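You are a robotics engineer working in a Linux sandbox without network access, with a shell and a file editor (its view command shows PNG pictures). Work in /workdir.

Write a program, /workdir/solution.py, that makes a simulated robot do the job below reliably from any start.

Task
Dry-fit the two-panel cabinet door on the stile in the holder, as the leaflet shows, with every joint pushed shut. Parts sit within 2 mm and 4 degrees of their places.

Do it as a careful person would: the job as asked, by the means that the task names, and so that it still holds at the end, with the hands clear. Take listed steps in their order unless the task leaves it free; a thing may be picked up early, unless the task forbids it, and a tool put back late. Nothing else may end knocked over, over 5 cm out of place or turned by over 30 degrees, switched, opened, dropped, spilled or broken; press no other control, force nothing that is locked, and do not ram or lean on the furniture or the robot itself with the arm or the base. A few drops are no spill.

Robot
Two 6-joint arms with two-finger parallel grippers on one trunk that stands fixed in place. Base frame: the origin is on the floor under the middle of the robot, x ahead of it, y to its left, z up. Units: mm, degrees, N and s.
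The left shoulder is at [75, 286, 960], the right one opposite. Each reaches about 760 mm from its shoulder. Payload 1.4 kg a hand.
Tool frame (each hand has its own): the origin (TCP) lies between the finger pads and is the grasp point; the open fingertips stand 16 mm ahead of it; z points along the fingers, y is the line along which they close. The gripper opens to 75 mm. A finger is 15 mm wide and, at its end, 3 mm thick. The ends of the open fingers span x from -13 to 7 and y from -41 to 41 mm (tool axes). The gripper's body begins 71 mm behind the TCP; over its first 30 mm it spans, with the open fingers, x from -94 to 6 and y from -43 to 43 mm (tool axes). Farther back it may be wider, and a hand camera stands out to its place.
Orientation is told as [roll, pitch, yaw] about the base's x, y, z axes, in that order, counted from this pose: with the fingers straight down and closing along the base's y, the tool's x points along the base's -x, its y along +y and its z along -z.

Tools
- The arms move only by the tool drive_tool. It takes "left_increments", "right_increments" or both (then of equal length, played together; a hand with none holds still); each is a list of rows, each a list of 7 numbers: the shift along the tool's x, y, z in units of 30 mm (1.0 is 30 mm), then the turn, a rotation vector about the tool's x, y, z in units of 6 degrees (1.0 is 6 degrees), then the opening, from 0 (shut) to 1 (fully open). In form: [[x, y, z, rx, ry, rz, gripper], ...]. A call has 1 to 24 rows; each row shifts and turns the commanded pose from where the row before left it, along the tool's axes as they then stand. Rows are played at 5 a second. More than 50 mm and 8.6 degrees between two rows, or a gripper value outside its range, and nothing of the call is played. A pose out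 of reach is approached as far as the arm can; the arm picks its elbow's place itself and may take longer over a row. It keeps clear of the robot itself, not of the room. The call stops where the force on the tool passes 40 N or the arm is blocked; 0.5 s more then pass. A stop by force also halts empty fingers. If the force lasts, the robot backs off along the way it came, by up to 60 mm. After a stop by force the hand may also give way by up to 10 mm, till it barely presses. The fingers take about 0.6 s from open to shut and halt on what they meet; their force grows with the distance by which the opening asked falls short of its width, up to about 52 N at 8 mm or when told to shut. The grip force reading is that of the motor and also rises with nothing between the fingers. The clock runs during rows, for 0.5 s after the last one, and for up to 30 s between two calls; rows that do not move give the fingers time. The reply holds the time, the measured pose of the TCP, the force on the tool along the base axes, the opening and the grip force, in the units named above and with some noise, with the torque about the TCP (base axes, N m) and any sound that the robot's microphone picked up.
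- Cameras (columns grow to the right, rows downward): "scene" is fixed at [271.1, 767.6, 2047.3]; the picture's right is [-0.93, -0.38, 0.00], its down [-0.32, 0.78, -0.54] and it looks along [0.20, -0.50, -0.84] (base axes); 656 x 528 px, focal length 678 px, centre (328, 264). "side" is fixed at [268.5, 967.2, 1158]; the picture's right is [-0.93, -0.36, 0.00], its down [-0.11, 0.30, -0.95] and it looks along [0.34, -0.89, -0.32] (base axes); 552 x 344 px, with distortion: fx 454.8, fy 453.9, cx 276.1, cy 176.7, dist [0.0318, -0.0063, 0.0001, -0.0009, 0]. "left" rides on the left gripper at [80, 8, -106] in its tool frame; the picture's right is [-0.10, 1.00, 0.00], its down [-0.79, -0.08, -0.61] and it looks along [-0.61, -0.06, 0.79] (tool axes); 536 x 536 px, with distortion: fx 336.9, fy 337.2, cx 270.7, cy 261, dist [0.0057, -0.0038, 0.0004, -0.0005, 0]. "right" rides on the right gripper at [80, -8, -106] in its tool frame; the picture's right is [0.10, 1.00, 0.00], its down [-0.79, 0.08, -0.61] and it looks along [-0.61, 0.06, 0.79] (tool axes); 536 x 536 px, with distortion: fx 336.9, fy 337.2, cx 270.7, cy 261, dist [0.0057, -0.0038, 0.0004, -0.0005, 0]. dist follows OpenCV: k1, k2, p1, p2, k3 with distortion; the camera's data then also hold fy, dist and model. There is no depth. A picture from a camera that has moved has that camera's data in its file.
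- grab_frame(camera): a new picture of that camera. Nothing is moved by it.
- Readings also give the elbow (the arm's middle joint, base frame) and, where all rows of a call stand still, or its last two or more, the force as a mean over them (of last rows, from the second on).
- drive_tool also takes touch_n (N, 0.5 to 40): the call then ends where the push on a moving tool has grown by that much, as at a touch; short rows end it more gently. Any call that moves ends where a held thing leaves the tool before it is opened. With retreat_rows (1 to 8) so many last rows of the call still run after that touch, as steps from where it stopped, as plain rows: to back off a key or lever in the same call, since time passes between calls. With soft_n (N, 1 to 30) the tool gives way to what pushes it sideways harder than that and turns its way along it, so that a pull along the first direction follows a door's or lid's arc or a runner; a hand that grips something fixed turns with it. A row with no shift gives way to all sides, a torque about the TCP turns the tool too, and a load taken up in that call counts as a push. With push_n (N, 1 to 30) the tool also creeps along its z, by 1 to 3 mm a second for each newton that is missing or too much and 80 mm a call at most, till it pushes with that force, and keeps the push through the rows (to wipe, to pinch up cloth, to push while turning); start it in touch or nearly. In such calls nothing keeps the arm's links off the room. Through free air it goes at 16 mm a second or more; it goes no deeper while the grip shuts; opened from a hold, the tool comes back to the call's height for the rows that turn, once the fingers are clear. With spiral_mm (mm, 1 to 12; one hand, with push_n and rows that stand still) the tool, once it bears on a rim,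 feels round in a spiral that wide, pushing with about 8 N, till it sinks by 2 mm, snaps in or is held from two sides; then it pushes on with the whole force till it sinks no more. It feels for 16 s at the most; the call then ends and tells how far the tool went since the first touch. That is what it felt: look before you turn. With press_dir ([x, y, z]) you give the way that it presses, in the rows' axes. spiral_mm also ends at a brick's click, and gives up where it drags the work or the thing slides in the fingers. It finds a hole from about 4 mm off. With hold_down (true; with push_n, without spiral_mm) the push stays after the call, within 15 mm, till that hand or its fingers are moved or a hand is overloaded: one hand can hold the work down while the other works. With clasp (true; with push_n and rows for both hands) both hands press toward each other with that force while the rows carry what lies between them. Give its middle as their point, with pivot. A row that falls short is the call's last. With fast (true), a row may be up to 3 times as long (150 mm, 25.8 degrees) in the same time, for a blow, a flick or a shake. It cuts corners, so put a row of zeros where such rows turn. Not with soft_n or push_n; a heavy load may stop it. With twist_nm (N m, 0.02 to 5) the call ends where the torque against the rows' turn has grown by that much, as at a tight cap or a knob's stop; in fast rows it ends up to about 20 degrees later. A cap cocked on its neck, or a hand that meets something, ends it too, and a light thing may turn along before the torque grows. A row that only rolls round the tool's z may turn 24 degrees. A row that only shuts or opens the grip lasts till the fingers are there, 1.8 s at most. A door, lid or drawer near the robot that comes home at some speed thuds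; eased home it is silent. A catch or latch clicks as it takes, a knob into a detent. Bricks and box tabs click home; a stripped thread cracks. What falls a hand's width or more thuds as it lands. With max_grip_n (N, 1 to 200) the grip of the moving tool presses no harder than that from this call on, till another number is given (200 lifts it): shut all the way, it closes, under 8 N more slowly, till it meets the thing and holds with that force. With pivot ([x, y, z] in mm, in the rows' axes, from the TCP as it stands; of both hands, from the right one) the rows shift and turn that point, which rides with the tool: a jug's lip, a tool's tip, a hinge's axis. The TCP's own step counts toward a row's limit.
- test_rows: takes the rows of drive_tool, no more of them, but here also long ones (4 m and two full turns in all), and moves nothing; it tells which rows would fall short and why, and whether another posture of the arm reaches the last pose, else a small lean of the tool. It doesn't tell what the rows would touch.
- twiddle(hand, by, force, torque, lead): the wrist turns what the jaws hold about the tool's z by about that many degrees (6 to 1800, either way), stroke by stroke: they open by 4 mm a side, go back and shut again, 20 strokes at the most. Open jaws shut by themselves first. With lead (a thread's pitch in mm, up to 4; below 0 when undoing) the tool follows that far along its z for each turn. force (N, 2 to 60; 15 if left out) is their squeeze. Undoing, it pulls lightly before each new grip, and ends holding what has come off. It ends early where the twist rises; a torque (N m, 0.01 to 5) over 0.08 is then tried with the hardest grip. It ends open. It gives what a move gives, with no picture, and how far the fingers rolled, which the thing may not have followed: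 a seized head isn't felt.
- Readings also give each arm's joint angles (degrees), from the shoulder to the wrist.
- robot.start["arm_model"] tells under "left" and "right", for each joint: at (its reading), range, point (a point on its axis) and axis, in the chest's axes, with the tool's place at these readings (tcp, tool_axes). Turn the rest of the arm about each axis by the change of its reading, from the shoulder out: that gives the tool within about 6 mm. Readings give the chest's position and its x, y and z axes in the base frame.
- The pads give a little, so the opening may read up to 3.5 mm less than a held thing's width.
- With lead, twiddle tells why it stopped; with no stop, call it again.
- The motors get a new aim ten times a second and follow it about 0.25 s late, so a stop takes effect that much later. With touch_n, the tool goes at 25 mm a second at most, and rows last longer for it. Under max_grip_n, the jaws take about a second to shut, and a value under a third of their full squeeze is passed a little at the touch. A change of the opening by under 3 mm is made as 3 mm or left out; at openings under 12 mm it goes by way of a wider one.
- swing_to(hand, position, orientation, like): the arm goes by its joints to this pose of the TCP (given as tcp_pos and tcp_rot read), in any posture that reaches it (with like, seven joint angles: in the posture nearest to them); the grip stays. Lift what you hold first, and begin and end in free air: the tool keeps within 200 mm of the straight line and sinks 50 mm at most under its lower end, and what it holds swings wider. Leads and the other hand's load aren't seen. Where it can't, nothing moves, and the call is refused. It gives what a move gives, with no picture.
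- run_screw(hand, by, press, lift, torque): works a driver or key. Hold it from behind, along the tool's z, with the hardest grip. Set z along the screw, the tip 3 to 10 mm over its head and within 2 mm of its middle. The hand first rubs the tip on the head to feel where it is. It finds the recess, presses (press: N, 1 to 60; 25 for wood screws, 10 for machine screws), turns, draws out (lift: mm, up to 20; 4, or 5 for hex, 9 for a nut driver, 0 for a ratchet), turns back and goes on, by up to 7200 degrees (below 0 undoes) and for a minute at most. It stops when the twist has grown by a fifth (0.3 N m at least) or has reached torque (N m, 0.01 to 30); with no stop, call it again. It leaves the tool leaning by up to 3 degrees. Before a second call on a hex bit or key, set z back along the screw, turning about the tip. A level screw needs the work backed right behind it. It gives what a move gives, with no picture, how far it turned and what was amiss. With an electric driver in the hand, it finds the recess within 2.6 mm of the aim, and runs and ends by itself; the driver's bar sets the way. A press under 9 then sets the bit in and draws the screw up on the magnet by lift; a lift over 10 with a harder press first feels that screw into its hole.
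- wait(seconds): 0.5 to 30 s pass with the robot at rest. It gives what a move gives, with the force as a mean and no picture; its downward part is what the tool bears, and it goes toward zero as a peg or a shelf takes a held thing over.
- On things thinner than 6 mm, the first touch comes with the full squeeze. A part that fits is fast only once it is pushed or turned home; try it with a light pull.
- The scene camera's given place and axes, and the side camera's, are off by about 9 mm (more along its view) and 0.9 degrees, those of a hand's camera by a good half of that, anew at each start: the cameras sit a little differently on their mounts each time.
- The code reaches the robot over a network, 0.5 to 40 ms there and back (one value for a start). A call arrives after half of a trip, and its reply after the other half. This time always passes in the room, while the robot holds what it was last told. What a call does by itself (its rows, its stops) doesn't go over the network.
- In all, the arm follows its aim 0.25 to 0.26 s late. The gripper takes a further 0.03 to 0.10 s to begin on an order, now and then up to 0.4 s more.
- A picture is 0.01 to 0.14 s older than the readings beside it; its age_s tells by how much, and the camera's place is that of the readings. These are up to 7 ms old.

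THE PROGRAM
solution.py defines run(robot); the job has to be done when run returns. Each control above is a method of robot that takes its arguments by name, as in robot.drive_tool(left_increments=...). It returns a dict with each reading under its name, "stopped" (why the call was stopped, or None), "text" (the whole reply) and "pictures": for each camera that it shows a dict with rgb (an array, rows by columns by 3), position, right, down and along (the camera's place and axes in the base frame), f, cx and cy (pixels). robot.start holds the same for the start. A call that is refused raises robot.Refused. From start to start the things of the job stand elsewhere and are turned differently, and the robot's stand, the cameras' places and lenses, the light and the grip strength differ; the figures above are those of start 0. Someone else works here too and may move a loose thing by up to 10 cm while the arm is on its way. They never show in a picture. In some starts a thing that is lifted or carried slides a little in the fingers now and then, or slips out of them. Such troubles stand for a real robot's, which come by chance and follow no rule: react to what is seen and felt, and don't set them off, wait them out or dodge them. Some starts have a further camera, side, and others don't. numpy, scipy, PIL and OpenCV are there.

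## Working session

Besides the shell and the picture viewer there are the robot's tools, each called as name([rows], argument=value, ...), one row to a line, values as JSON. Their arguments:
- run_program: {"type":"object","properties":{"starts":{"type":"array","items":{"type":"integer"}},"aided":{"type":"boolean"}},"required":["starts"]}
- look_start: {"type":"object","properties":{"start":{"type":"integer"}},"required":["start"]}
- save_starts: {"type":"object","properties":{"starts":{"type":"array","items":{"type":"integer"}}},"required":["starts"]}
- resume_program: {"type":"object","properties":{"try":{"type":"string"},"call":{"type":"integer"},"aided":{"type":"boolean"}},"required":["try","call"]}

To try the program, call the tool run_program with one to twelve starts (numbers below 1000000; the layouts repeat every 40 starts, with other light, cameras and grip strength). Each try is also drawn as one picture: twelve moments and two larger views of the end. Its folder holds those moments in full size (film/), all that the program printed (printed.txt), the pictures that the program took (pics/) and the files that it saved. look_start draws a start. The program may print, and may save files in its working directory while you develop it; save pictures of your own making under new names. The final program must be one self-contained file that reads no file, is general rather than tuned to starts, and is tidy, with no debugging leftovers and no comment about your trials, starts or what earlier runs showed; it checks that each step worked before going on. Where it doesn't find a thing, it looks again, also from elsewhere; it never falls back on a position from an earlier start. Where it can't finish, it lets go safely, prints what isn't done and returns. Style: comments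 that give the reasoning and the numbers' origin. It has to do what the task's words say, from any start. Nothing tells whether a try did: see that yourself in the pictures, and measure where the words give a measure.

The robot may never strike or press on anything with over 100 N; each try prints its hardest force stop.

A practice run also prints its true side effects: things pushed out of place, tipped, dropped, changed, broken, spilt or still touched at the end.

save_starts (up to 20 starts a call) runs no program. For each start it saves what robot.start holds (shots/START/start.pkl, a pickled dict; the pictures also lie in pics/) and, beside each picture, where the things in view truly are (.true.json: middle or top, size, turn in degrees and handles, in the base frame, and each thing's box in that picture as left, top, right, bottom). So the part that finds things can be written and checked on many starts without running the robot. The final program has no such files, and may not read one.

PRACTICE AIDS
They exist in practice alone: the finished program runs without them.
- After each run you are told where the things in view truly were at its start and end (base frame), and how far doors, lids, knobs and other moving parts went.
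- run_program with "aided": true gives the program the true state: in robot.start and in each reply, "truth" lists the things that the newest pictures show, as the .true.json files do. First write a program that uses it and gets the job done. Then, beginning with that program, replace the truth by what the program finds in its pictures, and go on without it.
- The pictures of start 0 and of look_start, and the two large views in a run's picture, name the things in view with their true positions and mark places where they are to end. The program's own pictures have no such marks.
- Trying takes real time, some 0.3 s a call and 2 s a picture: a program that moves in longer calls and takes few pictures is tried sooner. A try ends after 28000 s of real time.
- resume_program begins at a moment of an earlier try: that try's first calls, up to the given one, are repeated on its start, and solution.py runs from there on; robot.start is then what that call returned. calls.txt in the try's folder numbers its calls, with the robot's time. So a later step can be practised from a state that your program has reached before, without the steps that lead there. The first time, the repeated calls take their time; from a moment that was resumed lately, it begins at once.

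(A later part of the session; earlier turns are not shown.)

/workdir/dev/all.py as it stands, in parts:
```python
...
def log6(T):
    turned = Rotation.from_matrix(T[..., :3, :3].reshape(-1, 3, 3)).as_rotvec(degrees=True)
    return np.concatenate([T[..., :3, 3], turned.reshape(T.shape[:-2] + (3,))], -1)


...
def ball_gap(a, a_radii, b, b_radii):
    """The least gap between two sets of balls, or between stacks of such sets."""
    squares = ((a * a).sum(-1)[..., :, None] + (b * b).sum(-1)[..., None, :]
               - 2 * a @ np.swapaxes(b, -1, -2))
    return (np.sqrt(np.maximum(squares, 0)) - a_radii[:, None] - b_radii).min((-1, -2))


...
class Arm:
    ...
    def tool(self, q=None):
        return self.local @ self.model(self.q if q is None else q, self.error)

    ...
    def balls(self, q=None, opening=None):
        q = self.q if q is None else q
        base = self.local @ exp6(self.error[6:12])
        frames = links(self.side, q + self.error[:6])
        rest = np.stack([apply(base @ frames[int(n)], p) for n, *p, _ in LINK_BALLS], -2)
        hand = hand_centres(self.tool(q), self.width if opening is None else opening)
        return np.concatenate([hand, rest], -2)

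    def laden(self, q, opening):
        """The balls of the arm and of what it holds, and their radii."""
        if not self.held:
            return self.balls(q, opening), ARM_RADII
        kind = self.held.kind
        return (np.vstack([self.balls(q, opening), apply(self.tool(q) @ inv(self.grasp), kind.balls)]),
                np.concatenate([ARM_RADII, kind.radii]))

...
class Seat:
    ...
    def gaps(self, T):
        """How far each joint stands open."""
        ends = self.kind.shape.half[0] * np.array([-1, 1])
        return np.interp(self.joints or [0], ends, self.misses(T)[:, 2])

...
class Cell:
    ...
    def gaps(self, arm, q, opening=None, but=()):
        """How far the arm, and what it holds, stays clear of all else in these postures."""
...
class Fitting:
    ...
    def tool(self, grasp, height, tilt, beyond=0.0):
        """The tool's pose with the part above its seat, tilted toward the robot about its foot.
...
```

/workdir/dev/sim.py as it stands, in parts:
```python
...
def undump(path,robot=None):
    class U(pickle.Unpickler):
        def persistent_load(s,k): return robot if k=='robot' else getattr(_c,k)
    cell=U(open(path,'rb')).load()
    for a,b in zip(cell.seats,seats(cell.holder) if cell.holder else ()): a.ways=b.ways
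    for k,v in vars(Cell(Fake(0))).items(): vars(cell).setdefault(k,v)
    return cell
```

```bash
cd /workdir && cat src/k_finding.py; cat dev/hook.py
```

```text
# ---------------------------------------------------------------------------
# Finding things anywhere on the bench
# ---------------------------------------------------------------------------

BENCH = np.array([(-275, -640), (400, 640)])        # the bench top, measured from the holder
WORKTOP = np.array([(-275, -620), (270, 620)])      # that part of it where an arm can get at things
REACHED = np.array([(-175, -250), (175, 250)])      # where a holder can be, measured from MIDDLE
SURE, LIKELY = 0.55, 0.38                           # true finds have a merit of 0.5 to 0.9
MOUNTING = np.array([9, 9, 15, 0.9, 0.9, 0.9])      # how far the scene camera is off its data
GROOVE_SHADE = 0.9                                  # grooves show darker than this, grain lighter
UNKNOWN = 0.35                                      # the share of any colour where nothing is seen


def ramp(value, low, high):
    return np.clip((value - low) / (high - low), 0, 1)


def materials(view, centre):
    """How much each pixel looks like each material. The grey bench sets the white balance."""
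    rgb = cv2.GaussianBlur(view.rgb.astype(np.float32), (0, 0), 1.0) + 1
    spots = np.column_stack(grid(range(-200, 300, 10), range(-560, 561, 10), [TABLE])) + (*centre, 0)
    u, v = view.project(spots[view.shows(spots)]).astype(int).T
    samples = rgb[v, u][np.argsort(rgb[v, u].sum(1))]
    clipped = ramp(rgb.max(2), 225, 250)                # overexposed wood turns white
    rgb /= np.median(samples[len(samples) // 10:len(samples) * 6 // 10], axis=0)
    light, (r, g, b) = rgb.mean(2), np.moveaxis(rgb / rgb.sum(2, keepdims=True), 2, 0)
    # Against the bench, r - b is 0.06 to 0.2 for wood and over 0.26 for the stained panels.
    orange, red = ramp(r - b, 0.21, 0.27), ramp(r - g, 0.32, 0.4)
    wood = ramp(r - b + 0.05 * clipped, 0.035, 0.075) * (1 - orange)
    return {"wood": wood * ramp(light, 1.1, 1.9),
            "beech": ramp(r - b + 0.05 * clipped, 0.06, 0.1) * ramp(light, 1.3, 2.0),
            "brown": wood * (1 - ramp(light, 1.9, 2.4)), "orange": orange * (1 - red),
            "white": (1 - ramp(r - b, 0.1, 0.16)) * ramp(light, 1.6, 2.4)}


def sample(view, image, points):
    """The image's values where the points are seen (... x n x 3)."""
    uv = view.project(points.astype(np.float32)).astype(np.float32).reshape(-1, points.shape[-2], 2)
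    values = [cv2.remap(image, uv[at:at + 30000], None, cv2.INTER_NEAREST, borderValue=UNKNOWN)
              for at in range(0, len(uv), 30000)]
    return np.concatenate(values).reshape(points.shape[:-1])


def carried(group, motion):
    """Copies of a group of bodies, moved; the first carries the others."""
    copies = [copy.copy(body) for body in group]
    for body in copies:
        body.T, body.carrier = motion @ body.T, None if body is copies[0] else copies[0]
    return copies


def surface(body):
    """Points spread over a body's top, or over its face if it is a sheet."""
    points = np.column_stack(grid(*[np.linspace(-0.75, 0.75, 3 + int(h / 60)) * h
                                    for h in body.shape.half])) + body.shape.middle
    if body.shape is LEAFLET:
        points[:, 1] = 0.57 * points[:, 2] - 96
    points = apply(body.T, points)
    if body.shape is not LEAFLET and body.carrier is None:
        points[:, 2] = apply(body.T, body.shape.hulls[0])[:, 2].max()
    elif body.carrier:
        points = points[points[:, 2] > points[:, 2].mean() + 1]
    return np.unique(points.round(), axis=0)


class Search:
    """Looks through one picture. What known bodies cover counts neither for nor against a find."""

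    def __init__(self, cell, view):
        self.cell, self.view = cell, view
        self.colours = materials(view, cell.centre)

    def uncovered(self, but=()):
        covered = np.zeros(self.view.rgb.shape[:2], np.uint8)
        for body in self.cell.bodies + self.view.screens:
            for hull in body.shape.hulls if body not in but else ():
                points = apply(body.T, hull)
                if (apply(inv(self.view.T), points)[:, 2] > 5).all():
                    cv2.fillConvexPoly(covered, cv2.convexHull(
                        self.view.project(points).round().astype(np.int32)), 1)
        return {name: np.where(covered, UNKNOWN, image) for name, image in self.colours.items()}

    def filling(self, colours, group, places):
        """How well the bodies' own colours fill them, with the group shifted to each place."""
        return np.mean([sample(self.view, colours[body.shape.colour], surface(body) + places[:, None])
                        .mean(1) for body in group], 0)

    def guesses(self, colours, group, count):
        """The likeliest places for a group: its colours lie inside its outline, and not outside."""
        view, found, kept = copy.copy(self.view), [], []
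        view.screens, size = [], norm(group[0].shape.half[:2] if group[0].shape is LEAFLET
                                      else group[0].shape.half)
        step = np.clip(size / 12, 3, 12)
        area = self.cell.centre + {HOLDER: REACHED, LEAFLET: BENCH}.get(group[0].shape, WORKTOP)
        places = np.column_stack(grid(*(np.arange(*ends, step) for ends in area.T), [0]))
        middle = sample(view, cv2.dilate(colours[group[-1].shape.colour], np.ones((9, 9))),
                        (places + group[0].T[:3, 3] + Z * group[0].shape.middle[2])[:, None])
        places = places[(middle[:, 0] >= UNKNOWN) | (len(group) > 1)]
        eye, sight = view.T[:3, 3], view.T[:3, 2]
        ahead = (eye + sight * (TABLE - eye[2]) / min(sight[2], -0.3)) * (1, 1, 0)
        lopsided = norm(sum(body.T[:2, 3] for body in group)) > 12      # a tray that is partly empty
        for yaw in np.arange(-180, 180 * lopsided, min(step / size / DEG, 15)) if len(places) else ():
            turned = carried(group, pose(rz(yaw)))
            filled = self.filling(colours, turned, places)
            index = np.argsort(-filled)[:1500]
            near, score = places[index], filled[index] / 2
            probe = carried(turned, shift(*ahead))
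            for body in probe:
                edges = Edges(view, body, probe)
                index = np.flatnonzero(edges.outline)
                index = index[::len(index) // 36 + 1]
                for sign in (1, -1) if len(index) else ():
                    points = edges.P[index] - ahead - sign * 0.75 * step * unit(edges.rate[index])
                    score += sign / len(probe) * sample(view, colours[body.shape.colour],
                                                        points + near[:, None]).mean(1)
            found += [(score[i], *near[i, :2], yaw) for i in np.argsort(-score)[:60]]
        for _, x, y, yaw in sorted(found, reverse=True):
            if len(kept) < count and all(np.hypot(x - a, y - b) + abs(np.sin((yaw - c) * DEG)) * size
                                         > 2 * step for a, b, c in kept):
                kept.append((x, y, yaw))
                yield carried(group, pose(rz(yaw), (x, y, 0)))

    def likeness(self, colours, group):
        """Near 1 if a group's colours fill it and, for a loose part, do not go on past its ends."""
        lead, spill = group[0], 0
        if isinstance(lead, Part):
            line = np.outer((8, 14, 20, 26) + lead.shape.half.max(), EYE[lead.shape.half.argmax()])
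            spill = sample(self.view, colours[lead.shape.colour], apply(lead.T, [line, -line])).mean(1)
        return np.sqrt(self.filling(colours, group, 0 * EYE)[0]) * (1 - ramp(np.max(spill), 0.6, 1) / 3)

    def merit(self, group, colours, mm=6):
        """Fits a group to the picture; near 1 if all its edges and its colours are there."""
        lead = group[0]
        # Until the holder is found, the camera's own error goes into the bench's height and tilt.
        level = [mm / 6, 0.3, 0.3] if self.cell.holder else [12, 1.5, 1.5]
        freedom = Freedom(group, pose(EYE, lead.T[:3, 3]),
                          [mm, mm, *level, min(mm, 9) / norm(lead.shape.half) / DEG])
        scene = list(dict.fromkeys(self.cell.bodies + group))
        share, length = Fit([self.view], group, scene, [freedom], mm).support()
        return share * length / (length + 2) * self.likeness(colours, group)

    def gone(self, group):
        """Whether a group should show in the picture, and does not."""
        points, eye = surface(group[0]), self.view.T[:3, 3]
        others = [body for body in self.cell.bodies if body not in group] + self.view.screens
        if (self.view.shows(points) & (first_hit(eye, points, others) > 1)).mean() < 0.6:
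            return False
        before = [body.T for body in group]
        merit = self.merit(group, self.uncovered(group), 5 if group[0].examined else 12)
        moved = norm(before[0][:3, 3] - group[0].T[:3, 3])
        if merit < 0.5 or moved > 4: say('still', group[0].name, '%.2f' % merit, moved.round())
        if group[0].examined and moved < 8:     # what the hands' cameras told is more exact
            for body, T in zip(group, before):
                body.T = T
        else:
            group[0].examined = False
        return merit < 0.75 * LIKELY

    def find(self, group, least):
        """Puts the group at the best of its likely places, in any of its stances."""
        colours, cell = self.uncovered(), self.cell
        lead = group[0]
        rivals = [(self.merit(guess, colours, max(6, norm(lead.shape.half) / 12)), guess)
                  for stance in stances(group)
                  for guess in self.guesses(colours, stance, 4 if cell.holder else 12)]
        rivals = [(merit, guess) for merit, guess in rivals if not overlaps(core(guess[0]), cell.bodies) and (
            not isinstance(lead, Part) or abs(at_rest(cell, guess[0]) - guess[0].T)[2, 3] < 7)]
        # A part may also be in the seat that is next to be filled, or have dropped back into its tray.
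        places = [(seat.T, None) for seat in cell.open_seats()[:1] if seat.kind.shape is lead.shape]
        if isinstance(lead, Part) and lead.home and lead.home[0] in cell.bodies:
            places.append((lead.home[0].T @ lead.home[1], lead.home[0]))
        for T, tray in places:
            guess = [Body(lead.name, lead.shape, T, tray)]
            if not overlaps(core(guess[0]), [body for body in cell.bodies if body.shape is lead.shape]):
                rivals.append((self.merit(guess, self.uncovered([tray, cell.holder]), 1.5), guess))
        # A find that a close look has not borne out is trusted less the next time.
        rivals = [(merit - 0.12 * sum(name == lead.name and norm(place - guess[0].T[:3, 3]) < 30
                                      for name, place in cell.mirages), guess) for merit, guess in rivals]
        merit, found = max(rivals, key=lambda rival: rival[0], default=(0, None))
        say('find', group[0].name, '%.2f' % merit, found and log6(found[0].T))
        if merit > least:
            for body, twin in zip(group, found):
                body.T = twin.T
            lead.carrier = found[0].carrier
            cell.bodies += group
            cell.missing[:] = [other for other in cell.missing if other[0] is not lead]


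def stances(group):
    """The ways in which a group can rest on the bench, each placed at the origin."""
    lead = group[0]
    if not isinstance(lead, Part):
        return [carried(group, shift(z=lead.T[2, 3]) @ inv(lead.T))]
    turns = (rx(90), EYE) if lead.shape in (STILE, PANEL) else (rx(90), EYE, ry(90))
    return [[Body(lead.name, lead.shape, pose(R, Z * (TABLE + up + np.abs(R[2]) @ lead.shape.half)))]
            for R in turns for up in ((0, PLATE) if lead.shape is STILE else (0,))]


def core(body):
    axis = body.shape.half.argmax()
    return apply(body.T, body.shape.middle
                 + np.outer(np.linspace(-0.8, 0.8, 20), EYE[axis] * body.shape.half))


def at_rest(cell, body):
    """The body's pose when it is set down on the bench, or on the holder's plate if it is over it."""
    over = (np.abs(apply(inv(cell.holder.T), core(body))[:, :2]) < HOLDER.half[:2]).all(1).any()
    height = TABLE + PLATE * over + np.abs(body.T[2, :3]) @ body.shape.half
    return shift(z=height - body.T[2, 3]) @ body.T


def scene_view(cell):
    """A picture from the scene camera, which is first set right against what is well known."""
    for arm in cell.arms:
        cell.park(arm)
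    view = cell.picture("scene")
    known = [body for body in cell.bodies if (body.carrier or body).examined]
    share = 1.0 if cell.scene is None else 0.5
    view.T = view.T if cell.scene is None else cell.scene
    if known:
        fit = Fit([view], known, cell.bodies, [Freedom([view], view.T, share * MOUNTING)], 25 * share)
        if fit.support()[0] < 0.4:
            fit.place(0 * fit.x)
        cell.scene = view.T
    return view


def searches(cell, first):
    """One picture after the other, each with the merit that a find in it needs.

    The hands' cameras look where the scene camera is not enough. Only then must less merit do.
    """
    done = [first]
    yield first, SURE
    for x, y in ((110, 0), (-90, 0), (-90, 300), (200, 300), (-90, -330), (150, -330)):
        arm = cell.right if y < 0 else cell.left
        with contextlib.suppress(Setback):
            cell.park(arm.other)
            calibrate(cell, arm)
            points = (*cell.centre, TABLE) + corners((x - 90, y - 130, 0), (x + 90, y + 130, 0))
            cell.watch(arm, points, dips=(40, 52, 64), ranges=(340, 420, 500))
            views = [cell.view(arm)]
            if cell.holder:
                cell.look([arm], views=views)
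            done.append(Search(cell, views[0]))
            yield done[-1], SURE
    for least, search in itertools.product(((SURE + LIKELY) / 2, LIKELY), done):
        yield search, least


def survey(cell):
    """Checks that everything is still where it was, searches for what is not, and examines that."""
    def needed():
        return [group[0].name for group in cell.missing
                if group[-1].shape not in (BLOCK, STAND) or group[0] in cell.displaced]

    for _ in range(3):
        first = Search(cell, scene_view(cell))
        for body in cell.leaders():
            if first.gone(cell.group(body)):
                cell.lose(body)
        for search, least in searches(cell, first):
            # Big things come first, as a small one may look like a piece of a big one.
            for group in sorted(cell.missing, key=lambda group: -norm(group[0].shape.half)):
                search.find(group, least)
            if not needed():
                break
        for arm in cell.arms:
            calibrate(cell, arm)
        for body in sorted(cell.leaders(), key=lambda body: body.T[1, 3]):
            if not body.examined and body.shape is not LEAFLET:
                examine(cell, body)
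        if not needed():
            return
    del cell.mirages[::2]
    raise Setback("not found: " + ", ".join(needed()))


def find_holder(cell):
    """All else is measured from the holder, so an error in its place does no harm."""
    cell.holder, cell.scene, cell.bodies = None, None, []
    holder = Body("holder", HOLDER, shift(z=TABLE + 34.5))
    for search, least in searches(cell, Search(cell, scene_view(cell))):
        search.find([holder], least - 0.05)
        if holder in cell.bodies:
            break
    else:
        raise Setback("the holder is not found")
    # It stands level on the bench; that it seems not to is the camera's error.
    view, level = search.view, pose(rz(log6(holder.T)[5]), (*holder.T[:2, 3], TABLE + 34.5))
    view.T, holder.T = level @ inv(holder.T) @ view.T, level
    Fit([view], [holder], [holder], [on_bench(holder, 30, 3), Freedom([view], view.T, MOUNTING)], 6)
    cell.holder, cell.seats, holder.examined = holder, seats(holder), True
    cell.mirages.append((holder.name, holder.T[:3, 3]))


def calibrate(cell, arm):
    """Learns where the arm's camera and fingers truly are, from five views of the holder."""
    postures = []
    if not arm.mounted:
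        cell.park(arm.other)
        cell.find_fingers(arm)
    while cell.holder and len(arm.sightings) < 5:
        cell.park(arm.other)
        if len(postures) == 10:
            raise Setback(f"the {arm.name} camera does not find the holder")
        cell.watch(arm, apply(cell.holder.T, np.outer((-150, -50, 50, 150), X)), fresh=postures,
                   ranges=(190, 260, 340, 420))
        postures.append(arm.q)
        cell.look([arm], [], 30 if arm.sightings else 70)


def groove_contrast(cell, views, part):
    """Above zero if a part's only groove is on the face where it is thought to be, else below.

    A face's middle is compared with its rims, which works in the shade too, where edges fade.
    """
    half, total = part.shape.half, 0
    along, out = (X, Z) if part.shape is STILE else (Z, X)
    for view, side in itertools.product(views, (1, -1)):
        line = np.outer(np.linspace(-0.85, 0.85, 40), along * half) + side * out * half
        strips = apply(part.T, line + np.outer((-6.8, 6.8, -2, 0, 2), Y)[:, None])
        eye, (a, b) = view.T[:3, 3], view.project(strips[:2])
        seen = np.abs((unit(np.gradient(a, axis=0)) * (b - a)[:, ::-1]) @ (1, -1)) > 7     # pixels wide
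        for strip in strips[:2]:
            seen &= (view.shows(strip) & (first_hit(eye, strip, cell.bodies) > 1)
                     & (first_hit(eye, strip, view.screens, 2) > 1))
        if seen.sum() > 10:
            light = np.median(sample(view, view.channels[..., 0], strips[:, seen]), 1)
            total += side * (GROOVE_SHADE - light[2:].min() / light[:2].mean())
            say('groove', part.name, side, seen.sum(), light, '%.2f' % (light[2:].min() / light[:2].mean()))
    return total


def rivals(cell, part):
    """All the ways in which a part that was seen from afar may truly lie, with their freedoms."""
    axis = part.shape.half.argmax()
    kinds = (NARROW_KIND, WIDE_KIND) if part.name == "rail" else (part.kind,)
    start = part.T
    for kind, roll in itertools.product(kinds, range(0, 360, 30)):
        rolled = start @ pose(turn(axis, roll))
        if roll < 180 or kind in (STILE_KIND, NARROW_KIND):
            part.kind, part.T = kind, rolled
            if roll % 90 == 0:
                part.T = at_rest(cell, part)
                yield cell.resting(part, 5), 1.0
            # It may also be propped up on something, which is less likely.
            part.T = rolled
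            yield Freedom([part], rolled, [5, 5, 5, *(3 + 6 * EYE[axis])]), 0.93


def examine(cell, body):
    """A close look from the side shows just how a thing lies, and which face has the grooves."""
    group, postures, single = cell.group(body), [], isinstance(body, Part)
    found = body.T[:3, 3]
    arms = sorted(cell.arms, key=lambda arm: -arm.side * (body.T[1, 3] - cell.holder.T[1, 3]))
    # Seen from above, a groove's lit wall looks like the wood beside it.
    low = (24, 32) if single else (40, 52)
    for arm, dips in ((arms[0], low), (arms[0], (36, 48)), (arms[1], low), (arms[0], (44, 60))):
        cell.park(arm.other)
        try:
            cell.watch(arm, np.vstack([apply(b.T, b.shape.vertices) for b in group]), fresh=postures,
                       across=[body.T[:3, body.shape.half.argmax()] * single], dips=dips,
                       ranges=(220, 280, 350, 420))
        except Setback:
            continue
        postures.append(arm.q)
        views = [cell.view(arm)]
        cell.look([arm], views=views)
        fit = Fit(views, group, cell.bodies, cell.loose(body, 12), 45)
        (share, length), clear = fit.support(), True
        if single:
            results = []
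            for freedom, likelihood in rivals(cell, body):
                trial = Fit(views, group, cell.bodies, [freedom], 14)
                results.append((trial.evidence(group) * likelihood, trial.support(), body.kind, body.T))
            evidence, (share, length), body.kind, body.T = max(results, key=lambda result: result[0])
            margin = min(evidence - e for e, _, kind, T in results
                         if kind is not body.kind or abs(T[:3, 1] @ body.T[:3, 1]) < 0.77)
            clear = margin > 0.02 * evidence + 1
            if body.kind.lopsided:
                contrast = groove_contrast(cell, views, body)
                body.T = body.T if contrast > 0 else body.T @ TWIST
                clear &= abs(contrast) > 0.06 or dips[0] > 40
            say('   ', 'ev %.0f margin %.1f' % (evidence, margin), body.shape.half)
        search = Search(cell, views[0])
        likeness = search.likeness(search.uncovered(group), group)
        say('examine', body.name, arm.name, 'share %.2f/%d like %.2f' % (share, length, likeness), log6(body.T)); show(views, group, cell.bodies)
        if (share < (0.65 if single else 0.45)      # the trays are dark, so their edges are faint
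                or likeness < 0.5 or length < norm(body.shape.half) / 2
                or overlaps(core(body), [other for other in cell.bodies if other not in group])):
            fit.place(0 * fit.x)
        elif clear:
            body.examined = True
            return
    cell.mirages.append((body.name, found))
    cell.lose(body)
"""development logging: overlays of every look, trace of every call"""
from sim import *
import core
LOG=open('trace.txt','w'); N=[0,0]
def say(*a): print(f'[{N[1]}]',*a,file=LOG,flush=True)
core.say=say
_look=Cell.look
def look(self,arms,freedoms=(),reach=12,views=None,least=SOFT,widths=(1,)):
    t=time.time(); before={b:b.T for b in self.bodies}
    fit=_look(self,arms,freedoms,reach,views,least,widths); N[0]+=1; freedoms=fit.freedoms[:len(freedoms)]
    ims=[]; at=0
    for v in fit.views:
        im=cv2.resize(v.rgb[:,:,::-1],None,fx=3,fy=3,interpolation=cv2.INTER_CUBIC); c=[]
        for e in fit.edges:
            if e.view is not v: continue
            for u,m,w in zip(e.uv,fit.matched[at:],e.weight): cv2.circle(im,(int((u[0]+.5)*3),int((u[1]+.5)*3)),1,(0,255,0) if m>.45*w else (0,0,255),-1)
            at+=len(e.uv)
            if freedoms and e.body is freedoms[0].members[0] and len(e.uv): c=e.uv
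        ims.append(cv2.resize(im,None,fx=1/3,fy=1/3,interpolation=cv2.INTER_AREA))
        x,y=np.clip((np.mean(c,0) if len(c) else v.centre)*3-268,0,np.array(im.shape[1::-1])-536).astype(int); ims.append(im[y:y+536,x:x+536])
    mosaic(ims,2,f'L{N[0]:03d}.jpg')
    say(f'look L{N[0]:03d}',[a.name for a in arms],fit.found,'sup %.2f/%d'%fit.support(),*['| %s %.2f/%d'%(f.members[0].name,*fit.support(f.members))+' '+str(f.spread@f.x) for f in freedoms],'cam %.1f/%.1f'%tuple(np.max([norm((f.spread@f.x).reshape(2,3)) for f in fit.freedoms[len(freedoms):]],0)),'%.1fs'%(time.time()-t))
    return fit
Cell.look=look
class Spy:
    def __init__(s,robot): s.r=robot; s.start=robot.start; s.Refused=robot.Refused; s.truth=None; s.last={}; s.seen={}
    def __getattr__(s,n):
        def f(**k):
            r=getattr(s.r,n)(**k); N[1]+=1
            if n=='grab_frame' and k['camera'] in ('scene','side'):
                if k['camera'] not in s.last: pickle.dump(r['pictures'][k['camera']],open(k['camera']+'.pkl','wb'))
                s.last.update(r['pictures'])
            if r.get('truth'):
                s.truth=r['truth']
                for t in s.truth:
                    if t['name'] in ('tenon block','panel stand'):
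                        p=np.r_[t['centre'],t['yaw']]; o=s.seen.setdefault(t['name'],p)
                        if norm(p-o)>2.5: say('MOVED',t['name'],p-o); s.seen[t['name']]=p
            extra=[l for l in r['text'].split('\n') if l and not l.startswith(('clock','left_','right_','chest','left joints','right joints','stops so far'))] if n!='grab_frame' else ''
            if extra: say(n,extra)
            return r
        return f
def true(cell,name):
    return [(t['centre'],t['yaw'],t['tilt']) for t in cell.robot.truth or [] if name in t['name']]
def show(views,bodies,scene):
    N[0]+=1; mosaic([draw(v,bodies,scene,2,col=(0,0,255)) for v in views],1,f'L{N[0]:03d}.jpg'); say(f'show L{N[0]:03d}')
core.show=show
_survey=core.survey
def survey(cell):
    try: _survey(cell)
    finally:
        if cell.robot.last.get('scene') and cell.scene is not None:
            v=View(cell.robot.last['scene']); v.T=cell.scene; show([v],cell.bodies,cell.bodies)
core.survey=survey
_drive=core.drive_home
def drive_home(cell,seat):
    r=_drive(cell,seat)
    say('true',r,[t for t in true(cell,seat.part.name) if norm(np.array(t[0])-seat.T[:3,3])<45])
    return r
core.drive_home=drive_home
_complete=core.complete
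def complete(cell,seat):
    dump(cell,f'state{N[1]:04d}.pkl'); _complete(cell,seat)
core.complete=complete
_regain=core.regain
def regain(cell):
    dump(cell,f'setback{N[1]:04d}.pkl'); _regain(cell)
core.regain=regain
core.true=true
def resume(robot,path,prepare=None,only=99):
    import traceback
    robot=Spy(robot); cell=undump(path,robot)
    for a in cell.arms: a.read(robot.start); a.anchor()
    try:
        todo=cell.open_seats()[:only]
        if prepare: prepare(cell)
        for seat in todo: persist(cell,functools.partial(complete,cell,seat))
        if only==99: persist(cell,functools.partial(finish,cell))
    except Exception: say(traceback.format_exc()[-1500:]); print('EXC')
    print('calls',N[1])
def go(robot):
    import traceback
    core.print=lambda *a: (say('PRINT',*a), print(*a) if 'setback' not in a[0] else 0)
    t=time.time()
    try: core.run(Spy(robot))
    except Exception: say(traceback.format_exc()[-1500:]); print('EXC')
    print('calls',N[1],'%.0fs'%(time.time()-t))
LAG=open('lag.txt','w')
def log_lag(arm,q,travel): print(arm.name,N[1],'miss',np.round(q-arm.q,2).tolist(),'lag',np.round(arm.aim-arm.q,2).tolist(),'mm %.1f'%norm((arm.tool(q)-arm.tool())[:3,3]),file=LAG,flush=True)
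core.log_lag=log_lag
def log_lag(arm,q,travel,kind='move'):
    load=arm.lead(q, Z * arm.held.kind.weight, inv(arm.grasp)[:3, 3]) if arm.held else np.zeros(6)
    print(json.dumps([arm.name,N[1],kind]+[np.round(v,3).tolist() for v in (q,travel,arm.aim,arm.q,load)]),file=LAG,flush=True)
core.log_lag=log_lag
def stand_test(robot):
    import traceback, types
    robot=Spy(robot); cell=Cell(robot)
    core.print=lambda *a: say('PRINT',*a)
    def one():
        for count in range(4):
            if not (cell.left.held or cell.right.held):
                survey(cell)
                part=min([b for b in cell.bodies if b.shape is PANEL and b.carrier],key=lambda p:min(pick_cost(cell,p),9)+p.T[0,3]/200)
                say('pick cost',pick_cost(cell,part),true(cell,'stand'))
                if pick_cost(cell,part)>.3+.2*count:
                    dump(cell,f'state{N[1]:04d}.pkl'); bring_round(cell,part.carrier); continue
                o=min([(*pick_options(cell,a,part),a) for a in cell.arms],key=lambda o:o[0].min()); i=o[0].argmin()
                take(cell,types.SimpleNamespace(arm=o[2],grasp=part.kind.grasps[i],lean=0),part)
            return put_down(cell,cell.left if cell.left.held else cell.right)
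    try:
        for arm in cell.arms: arm.anchor()
        persist(cell,functools.partial(find_holder,cell),3); cell.missing+=kit()
        for k in range(2): say('===== panel',k); persist(cell,one,3)
        say('===== back'); dump(cell,f'state{N[1]:04d}.pkl'); persist(cell,functools.partial(put_back,cell),3)
        say('end',true(cell,'stand'))
    except Exception: say(traceback.format_exc()[-1500:]); print('EXC')
    print('calls',N[1])
```

```bash
cd /workdir && cat ev trc mo; W=170 ./ev 50 | awk -F'[][]' '$2>=560 && $2<=1000' | grep -v "^\[[0-9]*\] line" | head -120
```

```text
#!/bin/bash
# ev START : the events of the newest run
W=${W:-170} ./trc $1 | grep -v 'look L.*True\|show L\|PRINT setback\|] line \|] ev \|] find \|] examine \|clamped'
#!/bin/bash
# tr [start] : newest trace
d=$(ls -d /workdir/runs/*start$1 | tail -1); cat $d/trace.txt | sed 's/  */ /g; s/\[ /[/g; s/ \]/]/g' | cut -c1-${W:-240}
#!/usr/bin/env python3
# mo START n1 n2 ... [-s scale] : mosaic of look pictures of the newest run
import sys,glob,cv2,numpy as np
a=sys.argv[1:]; s=None
if '-s' in a: s=float(a[-1]); a=a[:-2]
d=sorted(glob.glob(f'/workdir/runs/*start{a[0]}'))[-1] if '_' not in a[0] else '/workdir/runs/'+a[0]
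ims=[cv2.imread(f'{d}/L{int(n):03d}.jpg') for n in a[1:]]
s=s or (1 if len(ims)==1 else .65)
ims=[cv2.resize(i,None,fx=s,fy=s,interpolation=cv2.INTER_AREA) for i in ims]
h=max(i.shape[0] for i in ims); w=max(i.shape[1] for i in ims)
ims=[np.pad(i,((0,h-i.shape[0]),(0,w-i.shape[1]),(0,0))) for i in ims]; n=min(2,len(ims))
while len(ims)%n: ims.append(0*ims[0])
cv2.imwrite('/workdir/dev/m.png',np.vstack([np.hstack(ims[i:i+n]) for i in range(0,len(ims),n)]))
[601] entered [-1.1 4.3 141.5 -1.1 4. 140.6] [-2.1 -0.6 -0.1] [-0.1 -1.6]
[640] entered [-3.5 4.4 142.6 -3.5 3.6 140.9] [-3. -1.8 -0.9] [-0. -1.8]
[669] entered [-2.4 6.8 140.8 -2.4 7. 140.2] [-5.1 -2.4 -0.2] [0.2 -1.3]
[691] entered [-2.1 4. 141.4 -2.1 3.7 141.] [9.4 4.8 2.2] [0. -1.8]
[732] entered [-0. 6.5 141.8 -0. 6.3 141.3] [-4. -1.4 0.2] [0.2 -1.3]
[770] entered [-3.9 6.3 142.4 -4. 11.1 140.9] [8.3 3.9 0.5] [-0.2 0.4]
[771] SETBACK the panel does not go in
[775] ===== left panel
[777] drive_tool ['stopped in row 3 (right hand): the force on the tool passed its limit at 40 N (the readings are from after the stop); the commanded pose is now the mea
[777] SETBACK the left arm was stopped: stopped in row 3 (right hand): the force on the tool passed its limit at 40 N (the readings are from after the stop); the commande
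[779] ===== left panel
[782] check grip [88.3] [-1.2 -0.1 3.1 0.2 0. -0.1]
[782] plan 2.1 right [58.9 -0.4 61.3 -127. 0.1 127.3] 0.0 (10, 133)
[787] FAR 0 right [1.6 3.2 -2.8 -0.2 0.6 0.8] [0.1 0.9 -1.3 -1.2 0.2 0.6] [-8.2 -3.9 -3.3]
[803] entered [1.9 -0.6 129.3 1.9 -3.2 130.1] [3.5 1.6 -0.4] [2.6 0.3]
[806] stood up 5 12.74977327051848 [2.4 3.2 -0.7 -0.5 0.5 0.8]
[809] followed [-53.8 29.3 27.3 -2. -26.6 -11.4 -17.6 -8.2 -9.4 -39.5 -49. -48.4 -57.3 -63.5 -62.4 -68.1 -75.3 -77.6 -78.8] [-0.7 0.1 4.7 -0.9 0.1 -3.2]
[811] seated left panel [-0.2 0.9 4.7 -0.6 -1.1 -4.3] [-0.4 -4.3]
[811] true 0.17759886226919264 [([597.0, 169.0, 865.0], -90.0, 4)]
[811] ===== right panel
[816] plan 1.9 right [60.7 0. 4.4 147.4 -0. -103.2] 0.0 (14, 133)
[822] FAR 0 right [0.5 4. -4.7 -0.6 0.8 0.6] [0.2 0.8 -0.3 -2.9 0. 1.5] [-2.9 0.5 0.7]
[829] MOVED panel stand [-5. -1. 0. 0.]
[830] plan 1.8 right [59. -0. 6. 146.9 0.3 -104.] 0.0 (14, 133)
[861] entered [1.9 -4.3 140.1 1.9 -2. 138.8] [-3.4 -0.4 -1.4] [-2.3 0.4]
[897] entered [3.3 4.6 140.5 3.3 0.9 140.1] [-2.7 -0.2 -1.1] [-0.5 -0.7]
[924] entered [3.6 6.3 140.6 3.6 4.3 140.3] [11.8 0.3 2.7] [-0.7 -1.]
[964] entered [1.3 5.9 142.1 1.3 2.4 139.9] [-3.5 0.3 0.9] [-0.7 -1.9]
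[993] entered [1.3 1.3 140.1 1.3 0.7 138.6] [-2.7 0.5 -0.9] [-0.7 -1.4]
```

```bash
cd /workdir && grep -h "examine" runs/03[3-6]*/trace.txt | awk '{print $3,$6,$8}' | sed 's#/[0-9]*##' | awk '{p=$2*$3; printf "%s %.1f\n",$1,int(p*10)/10}' | sort | uniq -c; cat dev/sim.py
```

```text
      1 block 0.5
      1 block 0.6
      4 block 0.7
      2 block 0.8
      8 panel 0.0
      1 panel 0.6
      1 panel 1.0
      5 rail 0.2
      1 rail 0.3
      1 rail 0.4
      1 rail 0.5
      3 rail 0.7
      9 rail 0.8
     11 rail 0.9
      3 stand 0.6
      9 stand 0.7
      1 stand 0.8
      2 stand 0.9
     15 stile 0.0
     14 stile 0.1
     16 stile 0.2
      4 stile 0.3
      6 stile 0.4
     18 stile 0.5
      4 stile 0.7
      8 stile 0.8
      4 stile 0.9
from core import *
HOLD=pickle.load(open('/workdir/dev/holders.pkl','rb'))
class Fake:
    def __init__(s,n): s.start=load(n)
def world(cell,tr,h):
    """bodies from the truth"""
    cell.holder=Body('holder',HOLDER,pose(rz(-90),(h[0],h[1],774.5))); W=dict(stile=[],rail=[],tenon=[],panel=[])
    for t in tr:
        n=t['name']; c=np.array(t['centre'],float); R=rz(t['yaw'])
        if n=='door stile':
            if t['tilt']>45: R=R@rx(90 if np.sin(np.radians(t['yaw']))<0 else -90)
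            else: c[2]+=.5
            W['stile'].append(Part('stile',STILE_KIND,pose(R,c)))
        elif 'rail' in n: W['rail'].append(Part(n,NARROW_KIND if 'narrow' in n else WIDE_KIND,pose(R@rx(90),c)))
        elif n=='beech tenon': W['tenon'].append(Part('tenon',TENON_KIND,pose(R,c)))
        elif n=='door panel': W['panel'].append(Part('panel',PANEL_KIND,pose(R,c)))
        elif n=='tenon block': W['block']=Body('block',BLOCK,pose(R,c))
    if len(W['panel'])==2: W['stand']=Body('stand',STAND,pose(W['panel'][0].T[:3,:3],np.r_[(W['panel'][0].T+W['panel'][1].T)[:2,3]/2,753]))
    cell.bodies=[cell.holder]+W['stile']+W['rail']+W['tenon']+W['panel']+[W[k] for k in('block','stand') if k in W]
    for p in W['tenon']: p.carrier=W.get('block')
    for p in W['panel']: p.carrier=W.get('stand')
    return W

def leaflet(cell,c,yaw):
    sh=Shape().solid(np.array([(x,y,z) for x in(-210,210) for y,z in((-97,-133),(97,-133),(0,133))],float)).done()
    sh.boxes=[(np.array([0,0,z]),np.array([210,97*(133-z+22)/266,22])) for z in np.linspace(-111,111,6)]
    cell.bodies.append(Body('leaflet',sh,pose(rz(yaw),c)))

import core as _c
_named={id(v):k for k,v in vars(_c).items() if isinstance(v,(Shape,Kind))}
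def dump(cell,path):
    class P(pickle.Pickler):
        def persistent_id(s,o): return 'robot' if o is cell.robot else _named.get(id(o))
    with open(path,'wb') as f: P(f).dump(cell)
def undump(path,robot=None):
    class U(pickle.Unpickler):
        def persistent_load(s,k): return robot if k=='robot' else getattr(_c,k)
    cell=U(open(path,'rb')).load()
    for a,b in zip(cell.seats,seats(cell.holder) if cell.holder else ()): a.ways=b.ways
    for k,v in vars(Cell(Fake(0))).items(): vars(cell).setdefault(k,v)
    return cell
```

```bash
cd /workdir && ls runs/036_start50 | grep -v '^L' | head -30; sed -n '769,781p' runs/036_start50/calls.txt | cut -c1-420; cat > dev/t29.py <<'E'
from sim import *
cell=undump('../runs/036_start50/setback0777.pkl')
l,r=cell.arms
print(l.q,r.q,l.aim,r.aim,l.force,r.force)
print('gap arms',ball_gap(l.balls(),ARM_RADII,*r.laden(r.q,r.width)), cell.gaps(l,l.q), cell.gaps(r,r.q))
print(log6(l.tool()),log6(r.tool()))
cell=undump('../runs/036_start50/state0775.pkl')
l,r=cell.arms
print(l.q,r.q,l.aim,r.aim,l.force,r.force)
print('gap arms',ball_gap(l.balls(),ARM_RADII,*r.laden(r.q,r.width)), cell.gaps(l,l.q), cell.gaps(r,r.q))
print(log6(l.tool()),log6(r.tool()))
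E
cd dev; python3 t29.py
```

```text
calls.txt
film
film.png
lag.txt
pics
printed.txt
scene.pkl
setback0771.pkl
setback0777.pkl
setback1032.pkl
setback1178.pkl
setback1279.pkl
setback1348.pkl
setback1410.pkl
setback1417.pkl
setback1422.pkl
setback1425.pkl
setback1429.pkl
setback1432.pkl
solution.py
state0066.pkl
state0134.pkl
state0201.pkl
state0288.pkl
state0340.pkl
state0386.pkl
state0449.pkl
state0512.pkl
state0775.pkl
state0779.pkl
769 1162.0 s grab_frame
770 1162.0 s grab_frame
771 1163.9 s drive_tool
772 1164.8 s drive_tool
773 1165.8 s drive_tool
774 1171.1 s drive_tool
775 1172.1 s drive_tool
776 1174.0 s drive_tool
777 1175.2 s drive_tool
778 1176.2 s drive_tool
779 1177.2 s drive_tool
780 1182.2 s drive_tool
781 1182.3 s grab_frame
[-81.7   0.6  88.   78.5  90.5   0.4] [25.2 63.7 26.3 -6.5 22.4 -5.9] [-81.7   0.6  88.   78.5  90.5   0.4] [25.3 61.8 27.7 -9.4 22.8 -5.9] [-0.3 -1.5 -1. ] [ 8.1  3.9 -0.6]
gap arms 466.5641708128385 60.0 32.23585973734738
[ 106.3  575.9 1043.6 -113.6  129.1    5.3] [ 591.   125.5 1089.7  -73.9   62.6   65.3]
[-85.2   1.2  87.   80.3  90.   -0.1] [ 25.3  58.3  43.  -21.2  22.7  -5.8] [-85.4   0.5  88.   80.1  90.    0. ] [ 25.4  57.1  45.7 -22.9  22.8  -5.9] [ 0.7 -0.6 -0.7] [-4.5 -2.  -0.9]
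gap arms 469.52844405148653 60.0 16.553813020178087
[  90.9  574.1 1045.2 -117.5  126.7    3.7] [ 589.   124.5 1070.7  -73.9   59.6   63.5]
```

```bash
cd /workdir && cat dev/t28.py dev/ex4.py; cd dev; python3 t28.py 2>&1 | tail -50
```

```text
import glob,re,json,numpy as np,sys
np.set_printoptions(precision=0,suppress=True)
for d in sorted(glob.glob('/workdir/runs/0[2-9]*')):
    if d.split('/')[-1]<(sys.argv[1] if len(sys.argv)>1 else '0'): continue
    try: L=open(d+'/trace.txt').read().split('\n'); G=[json.loads(l) for l in open(d+'/lag.txt')]
    except Exception: continue
    seat='';plan='';out=None
    def flush():
        if out and out['n']:
            print(d.split('/')[-1],out['seat'][:5],out['plan'],out['n'],'q',out['q'],'lines',out['lines'])
    for l in L:
        l=re.sub(' +',' ',l).replace('[ ','[')
        m=re.match(r'\[(\d+)\] (.*)',l)
        if not m: continue
        c,t=int(m[1]),m[2]
        if t.startswith('====='): seat=t[6:]
        if t.startswith('plan') and t.endswith(')'):
            flush(); out=dict(seat=seat,plan=t[5:],n='',q=None,lines=0) if 'panel' in seat else None
            if out: out['plan']=re.sub(r'\.\d','',out['plan'][4:]).replace(' 0 (',' (')
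        if out and t.startswith('line'): out['lines']+=1
        if out and t.startswith('entered'):
            v=np.array(re.findall(r'\[(.*?)\]',t)[0].split(),float)
            out['n']+='Y' if max(v[2],v[5])<135.5 else '-'
            g=[r for r in G if r[0]==out['plan'].split()[0] and r[1]<c]
            out['q']=np.array(g[-1][6])
    flush()
from hook import *
import hook
def begin(robot,path):
    robot=Spy(robot); cell=undump(path,robot)
    for a in cell.arms: a.read(robot.start); a.anchor()
    return cell
def exp(robot,path):
    cell=begin(robot,path); arm=cell.left if cell.left.held else cell.right
    seat=cell.open_seats()[0]; part=arm.held; arm.failures=0; cell.setbacks=0
    arm.move(shift(z=25)@arm.tool())
    plan=Plan(cell,part,seat); way=plan.way
    ends=lower_edge(arm,way)
    def off(h): return (apply(arm.tool(),ends)-apply(way.tool(arm.grasp,seat.entry+h,way.tilt),ends))
    def rep(tag,h): say(tag,h,off(h).mean(0),'twist',(off(h)[0]-off(h)[1])[[0,2]],'lag',(arm.aim-arm.q)*10)
    for rnd in range(3):
        arm.move(way.tool(arm.grasp,seat.entry+34,way.tilt))
        arm.settle(way.tool(arm.grasp,seat.entry+24,way.tilt),0.8,points=ends); rep('settled',24)
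        arm.move(way.tool(arm.grasp,seat.entry+19,way.tilt),speed=3); rep('  one shot',19)
        arm.move(way.tool(arm.grasp,seat.entry+12,way.tilt),speed=3); rep('  one shot',12)
    for rnd in range(2):
        arm.move(way.tool(arm.grasp,seat.entry+34,way.tilt))
        arm.settle(way.tool(arm.grasp,seat.entry+24,way.tilt),0.8,points=ends); rep('settled',24)
        for h in range(22,9,-2):
            arm.glide([inverse(arm.side,shift(z=-2)@forward(arm.side,arm.aim))[0]]); rep('  relative',h)
    for rnd in range(2):
        arm.move(way.tool(arm.grasp,seat.entry+44,way.tilt))
        arm.move(way.tool(arm.grasp,seat.entry+32,way.tilt)); rep('start',32)
        for h in range(30,9,-2):
            o=off(h+2).mean(0)
            arm.glide([inverse(arm.side,shift(-.6*o[0],-.6*o[1],-2)@forward(arm.side,arm.aim))[0]]); rep('  feedback',h)
def taps(robot,path,xs=(-3,-1.5,0,1.5,3),ys=(-3,-1.5,0,1.5,3)):
    cell=begin(robot,path); arm=cell.left if cell.left.held else cell.right
    seat=cell.open_seats()[0]; part=arm.held; arm.failures=0; cell.setbacks=0
    plan=Plan(cell,part,seat); way=plan.way
    line_up(cell,arm,way,np.zeros(3))
    say('est',log6(part.T),[log6(r.part.T) for r in seat.rails]); say(true(cell,'panel'),true(cell,'rail'))
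    for x in xs:
        for y in ys:
            ends=lower_edge(arm,way); o=cell.holder.T[:3,:3]@(x,y,0)
            arm.settle(shift(*o)@way.tool(arm.grasp,seat.entry+5,way.tilt),0.8,points=ends,tries=2); a=seat.misses(part.T)
            arm.move(shift(*o)@way.tool(arm.grasp,seat.entry-7,way.tilt),speed=3); b=seat.misses(part.T)
            say('tap',x,y,'IN ' if b[:,2].max()<seat.entry-3 else '   ',a.ravel(),b.ravel())
            arm.move(shift(z=seat.entry+5-b[:,2].min())@arm.tool())
        look_at_joint(cell,cell.in_jaws(arm))
        say('est',log6(part.T),[log6(r.part.T) for r in seat.rails]); say(true(cell,'panel'),true(cell,'rail'))
029_start12 right right [36 -0 1 -145 0 105] (3, 80) Y q [  4.  52.  39.  78.  20. -82.] lines 5
029_start12 left  right [59 -0 60 146 -0 -103] (3, 100) Y q [ 20.  56.  23.  59.  28. -47.] lines 10
029_start12 left  right [59. -0. 60 147 0 -102] (6, 80) -Y-Y-- q [ 20.  46.  44.  44.  29. -46.] lines 24
029_start12 left  right [60. 0. 60 -146 -0 104] (6, 100) Y----- q [ 20.  46.  43.  45.  28. -47.] lines 23
029_start12 left  left [35. 0 -68 89 0 -156] (6, 50) YY-Y q [ 3. 50. 42. 81. 30. 97.] lines 12
029_start12 left  left [36 0. -70 89 -0 -156] (6, 50) Y--Y-- q [ 3. 51. 39. 83. 30. 96.] lines 18
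029_start12 left  left [36 0. -69 -90. 0 155] (6, 50) -Y---- q [ 3. 52. 39. 83. 29. 96.] lines 21
029_start20 right left [37 -0 -61 -0 -82. -0] (0, 20) Y q [ 26.  49.  51.   5.  28. -10.] lines 3
029_start22 right left [37 0 58 135 0 -118] (0, 20) YY q [34. 47. 56. -0. 36. -9.] lines 5
029_start22 left  left [37 0 63 -146 -0 103] (0, 20) ------ q [ 19.  35.  60.  44.  29. -44.] lines 30
029_start22 left  left [35 0. 63 -146 -0 104. ] (0, 20) YY---Y q [ 19.  36.  58.  44.  27. -44.] lines 19
029_start3 right right [-36 0 67 155 -0 -90] (3, 50) YY q [  7.  29.  65.  62.  21. -70.] lines 7
029_start3 left  right [37 0 61 147 0 -103. ] (0, 100) Y q [ 18.  32.  63.  42.  27. -45.] lines 2
029_start7 left  right [37 -0 57 126 -0. -128] (0, 50) Y q [ 22.  58.  44. -15.  20.  -4.] lines 5
029_start7 right right [33 0 -13. -147 0 102] (14, 133) Y q [  9.  42.  60.  39.  22. -70.] lines 4
029_start9 left  right [37 0. 61 134 0. -119] (0, 20) -Y q [ 25.  52.  44.  15.  27. -19.] lines 6
029_start9 right right [35 -0 2 -145 0 105] (0, 80) Y q [ 10.  50.  44.  62.  22. -65.] lines 3
032_start42 right left [-61 0 -57 -136 -0 -117] (0, 50) ---Y q [ 29.  49.  60. -22.  29.  -1.] lines 11
032_start42 left  right [34 0. 7 -0. -130 0. ] (6, 100) YYYY-YYYY- q [ 6. 49. 48. 70. 31. 98.] lines 19
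032_start44 left  right [62 0 2 147 -0 -103] (14, 133) Y q [ 31.  47.  57.  18.  39. -41.] lines 2
032_start44 right right [37 0 4 147 0 -103. ] (3, 80) --Y q [ 15.  43.  59.  40.  26. -52.] lines 9
032_start59 left  right [60 -0. 57 -126 0 128] (6, 50) YYYY---- q [ 21.  58.  47. -16.  21.   1.] lines 17
032_start59 left  right [60 -0 58 -126 0 128. ] (6, 20) YY----- q [ 20.  58.  51. -28.  21.   8.] lines 18
032_start59 left  right [60 -0 58 -123 0 130] (3, 50) -YY-YYYY q [ 20.  61.  45. -27.  21.  13.] lines 12
032_start59 right right [59 0 2 147. -0 -103] (18, 133) Y q [  7.  45.  57.  47.  24. -70.] lines 3
032_start69 right left [-37 -0 58. -0 90 0. ] (0, 50) Y q [ 26.  51.  57. -17.  28.   0.] lines 2
032_start69 left  right [59 0. 34 -146 -0 104] (6, 133) Y q [ 15.  41.  55.  46.  26. -49.] lines 5
035_start42 left  left [-22 -0. 64 0 125 -0] (14, 133) Y q [ 25.  34.  52.  50.  47. -55.] lines 2
036_start41 right left [37 -0. 57 -128 0 125] (0, 50) Y q [ 20.  58.  36.   4.  19. -12.] lines 2
036_start41 left  right [-32 -0 73 -0 118 0] (23, 133) Y q [ 26.  35.  57.  35.  45. -53.] lines 5
036_start44 left  right [58 0 4 146 -0 -103] (14, 133) Y q [ 31.  45.  60.  15.  40. -40.] lines 3
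036_start44 right right [36 0 2 147 0 -103] (0, 80) Y q [ 15.  47.  52.  46.  25. -52.] lines 5
036_start50 left  right [61. -0 58 127 -0 -127] (10, 133) ------ q [ 26.  55.  51. -23.  23.  -6.] lines 27
036_start50 left  right [58 -0 61 -127. 0 127] (10, 133) Y q [ 26.  52.  55. -25.  24.  -7.] lines 3
036_start50 right right [59. -0. 6. 146 0 -104. ] (14, 133) ------ q [ 12.  40.  64.  30.  24. -60.] lines 27
036_start50 right right [59 -0. 7 -147 0. 102] (14, 133) ------ q [ 12.  41.  62.  32.  24. -61.] lines 20
036_start50 right right [58 -0 7 -147 -0. 102] (10, 133) --Y q [ 12.  45.  55.  34.  26. -50.] lines 13
036_start69 right left [-37 -0 57. -0 91. -0] (0, 50) ------ q [ 26.  51.  57. -18.  27.   0.] lines 19
036_start69 right left [-37 -0 54. -0 90 0. ] (0, 50) ------ q [ 26.  51.  57. -18.  27.  -0.] lines 20
036_start69 right left [-37 -0 54. -0 90 0. ] (0, 50) Y q [ 27.  51.  58. -19.  27.  -0.] lines 4
036_start69 left  right [60 0 35 146 -0. -105] (6, 133) Y q [ 15.  41.  56.  46.  26. -50.] lines 3
036_start72 right right [38 0. 67 0 120 0] (23, 133) Y q [  3.  29.  65.  58.  30. -81.] lines 3
036_start72 left  right [-55 -0. 70 0 129 -0] (23, 133) Y q [ 15.  32.  58.  55.  45. -68.] lines 4
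```

```bash
cd /workdir && W=190 ./trc 50 | awk -F'[][]' '$2>=1290 && $2<=1420' | grep -v "^\[[0-9]*\] find\|show L\|PRINT\|ev " | tail -32; W=170 ./trc 77 | grep -v "^\[[0-9]*\] find\|show L\|PRINT\|ev \|examine\|groove\|look L" | head -24
```

```text
[1362] look L284 ['left'] False sup 0.30/132 cam 0.0/0.0 0.1s
[1365] look L285 ['right'] True sup 0.81/256 cam 0.9/0.2 0.1s
[1367] look L286 ['right'] True sup 0.94/47 cam 1.1/0.3 0.1s
[1369] look L287 ['right'] False sup 0.93/3 cam 0.0/0.0 0.1s
[1369] examine panel right share 0.31/148 like 0.00 [624.5 -298.3 807.8 -5.3 -0.9 -128.7]
[1371] look L289 ['right'] True sup 0.61/407 cam 0.5/0.2 0.2s
[1371] examine panel right share 0.20/93 like 0.48 [635.7 -307.7 812. 3.1 -4.2 -133.5]
[1377] look L291 ['left'] False sup 0.00/2 cam 0.0/0.0 0.1s
[1377] examine panel left share 0.27/125 like 0.24 [645.3 -293.6 817.1 -1.6 -1.2 -101.1]
[1382] look L293 ['right'] True sup 0.90/33 cam 0.6/0.3 0.1s
[1382] examine panel right share 0.18/154 like 0.44 [604. -281.2 810.5 -1.1 -1.8 -122.9]
[1384] still stand 0.72 4.0
[1387] look L295 ['left'] False sup 0.38/526 cam 0.0/0.0 0.1s
[1389] look L296 ['left'] False sup 0.43/443 cam 0.0/0.0 0.1s
[1391] look L297 ['left'] True sup 0.66/295 cam 0.3/0.2 0.1s
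[1393] look L298 ['left'] False sup 0.26/132 cam 0.0/0.0 0.1s
[1396] look L299 ['right'] True sup 0.80/256 cam 0.8/0.2 0.1s
[1398] look L300 ['right'] True sup 0.94/46 cam 0.9/0.2 0.1s
[1401] still stand 0.73 4.0
[1404] look L301 ['left'] False sup 0.38/521 cam 0.0/0.0 0.2s
[1406] look L302 ['left'] False sup 0.12/283 cam 0.0/0.0 0.1s
[1407] drive_tool ['heard: thud']
[1408] look L303 ['left'] True sup 0.69/292 cam 0.3/0.2 0.1s
[1410] look L304 ['left'] True sup 0.59/303 cam 0.6/0.3 0.1s
[1410] examine panel left share 1.00/146 like 1.00 [483.4 294.2 744.3 -0.6 -127.2 -127.3]
[1410] SETBACK no grasp gets the panel into its seat
[1413] ===== right panel
[1414] still stand 0.72 4.0
[1414] still panel 0.00 1.0
[1417] look L307 ['left'] True sup 0.58/479 cam 1.0/0.2 0.1s
[1417] examine panel left share 0.83/54 like 0.77 [683.6 124.5 744.5 88.9 -4. -8.5]
[1417] SETBACK no grasp gets the panel into its seat
[74] ===== lower stile
[76] still rail 0.74 6.0
[76] still leaflet 0.38 12.0
[76] plan 3.0 left [7. -0. 20.1 -0. -150. -0.] 0.0 (15, 24)
[84] clamped 19.6 [-1.3 0. 2.4 -0. 0.1 -0.]
[86] plan 2.6 left [6.9 0.1 17.4 0.2 -150.6 0.2] 0.0 (15, 24)
[91] line 7 [-10. -0.1 7.1 -8.2 -0.2 4.8]
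[98] line 4 [-2.4 0.1 -1.5 -2.4 0.1 -4.2]
[105] line 4 [-1. 0.5 -4.5 -2.7 0.6 -3.4]
[112] line 4 [1. 1.2 0.1 2.5 1.2 0.4]
[119] line 4 [0.4 -0.1 0.5 -0.5 -0.1 0.8]
[120] wedge [2. 15. 6.5] [-0.1 2.4 26.9 -0.1 2.9 29.] [3.7 -0.3 -0.6] 19.6
[121] wedge [3 15 0] [1.3 -0.6 27.4 1.3 -2.6 26.6] [6.7 0.4 -0.6] 19.6
[123] entered [0.5 1.1 28.9 0.5 0.6 27.8] [6.7 0.4 -0.6] []
[128] followed [-40.7 -44.2 -29.6 -29.5 -37.7 -48.7] [0.1 0.1 7.7 0.1 -0.2 8.6]
[128] SETBACK the stile is gone from its seat
[134] ===== lower stile
[135] still rail 0.75 6.0
[135] still leaflet 0.38 0.0
[160] still rail 0.75 6.0
[160] still leaflet 0.38 0.0
[185] still rail 0.75 6.0
[185] still leaflet 0.38 0.0
[199] SETBACK not found: stile
```

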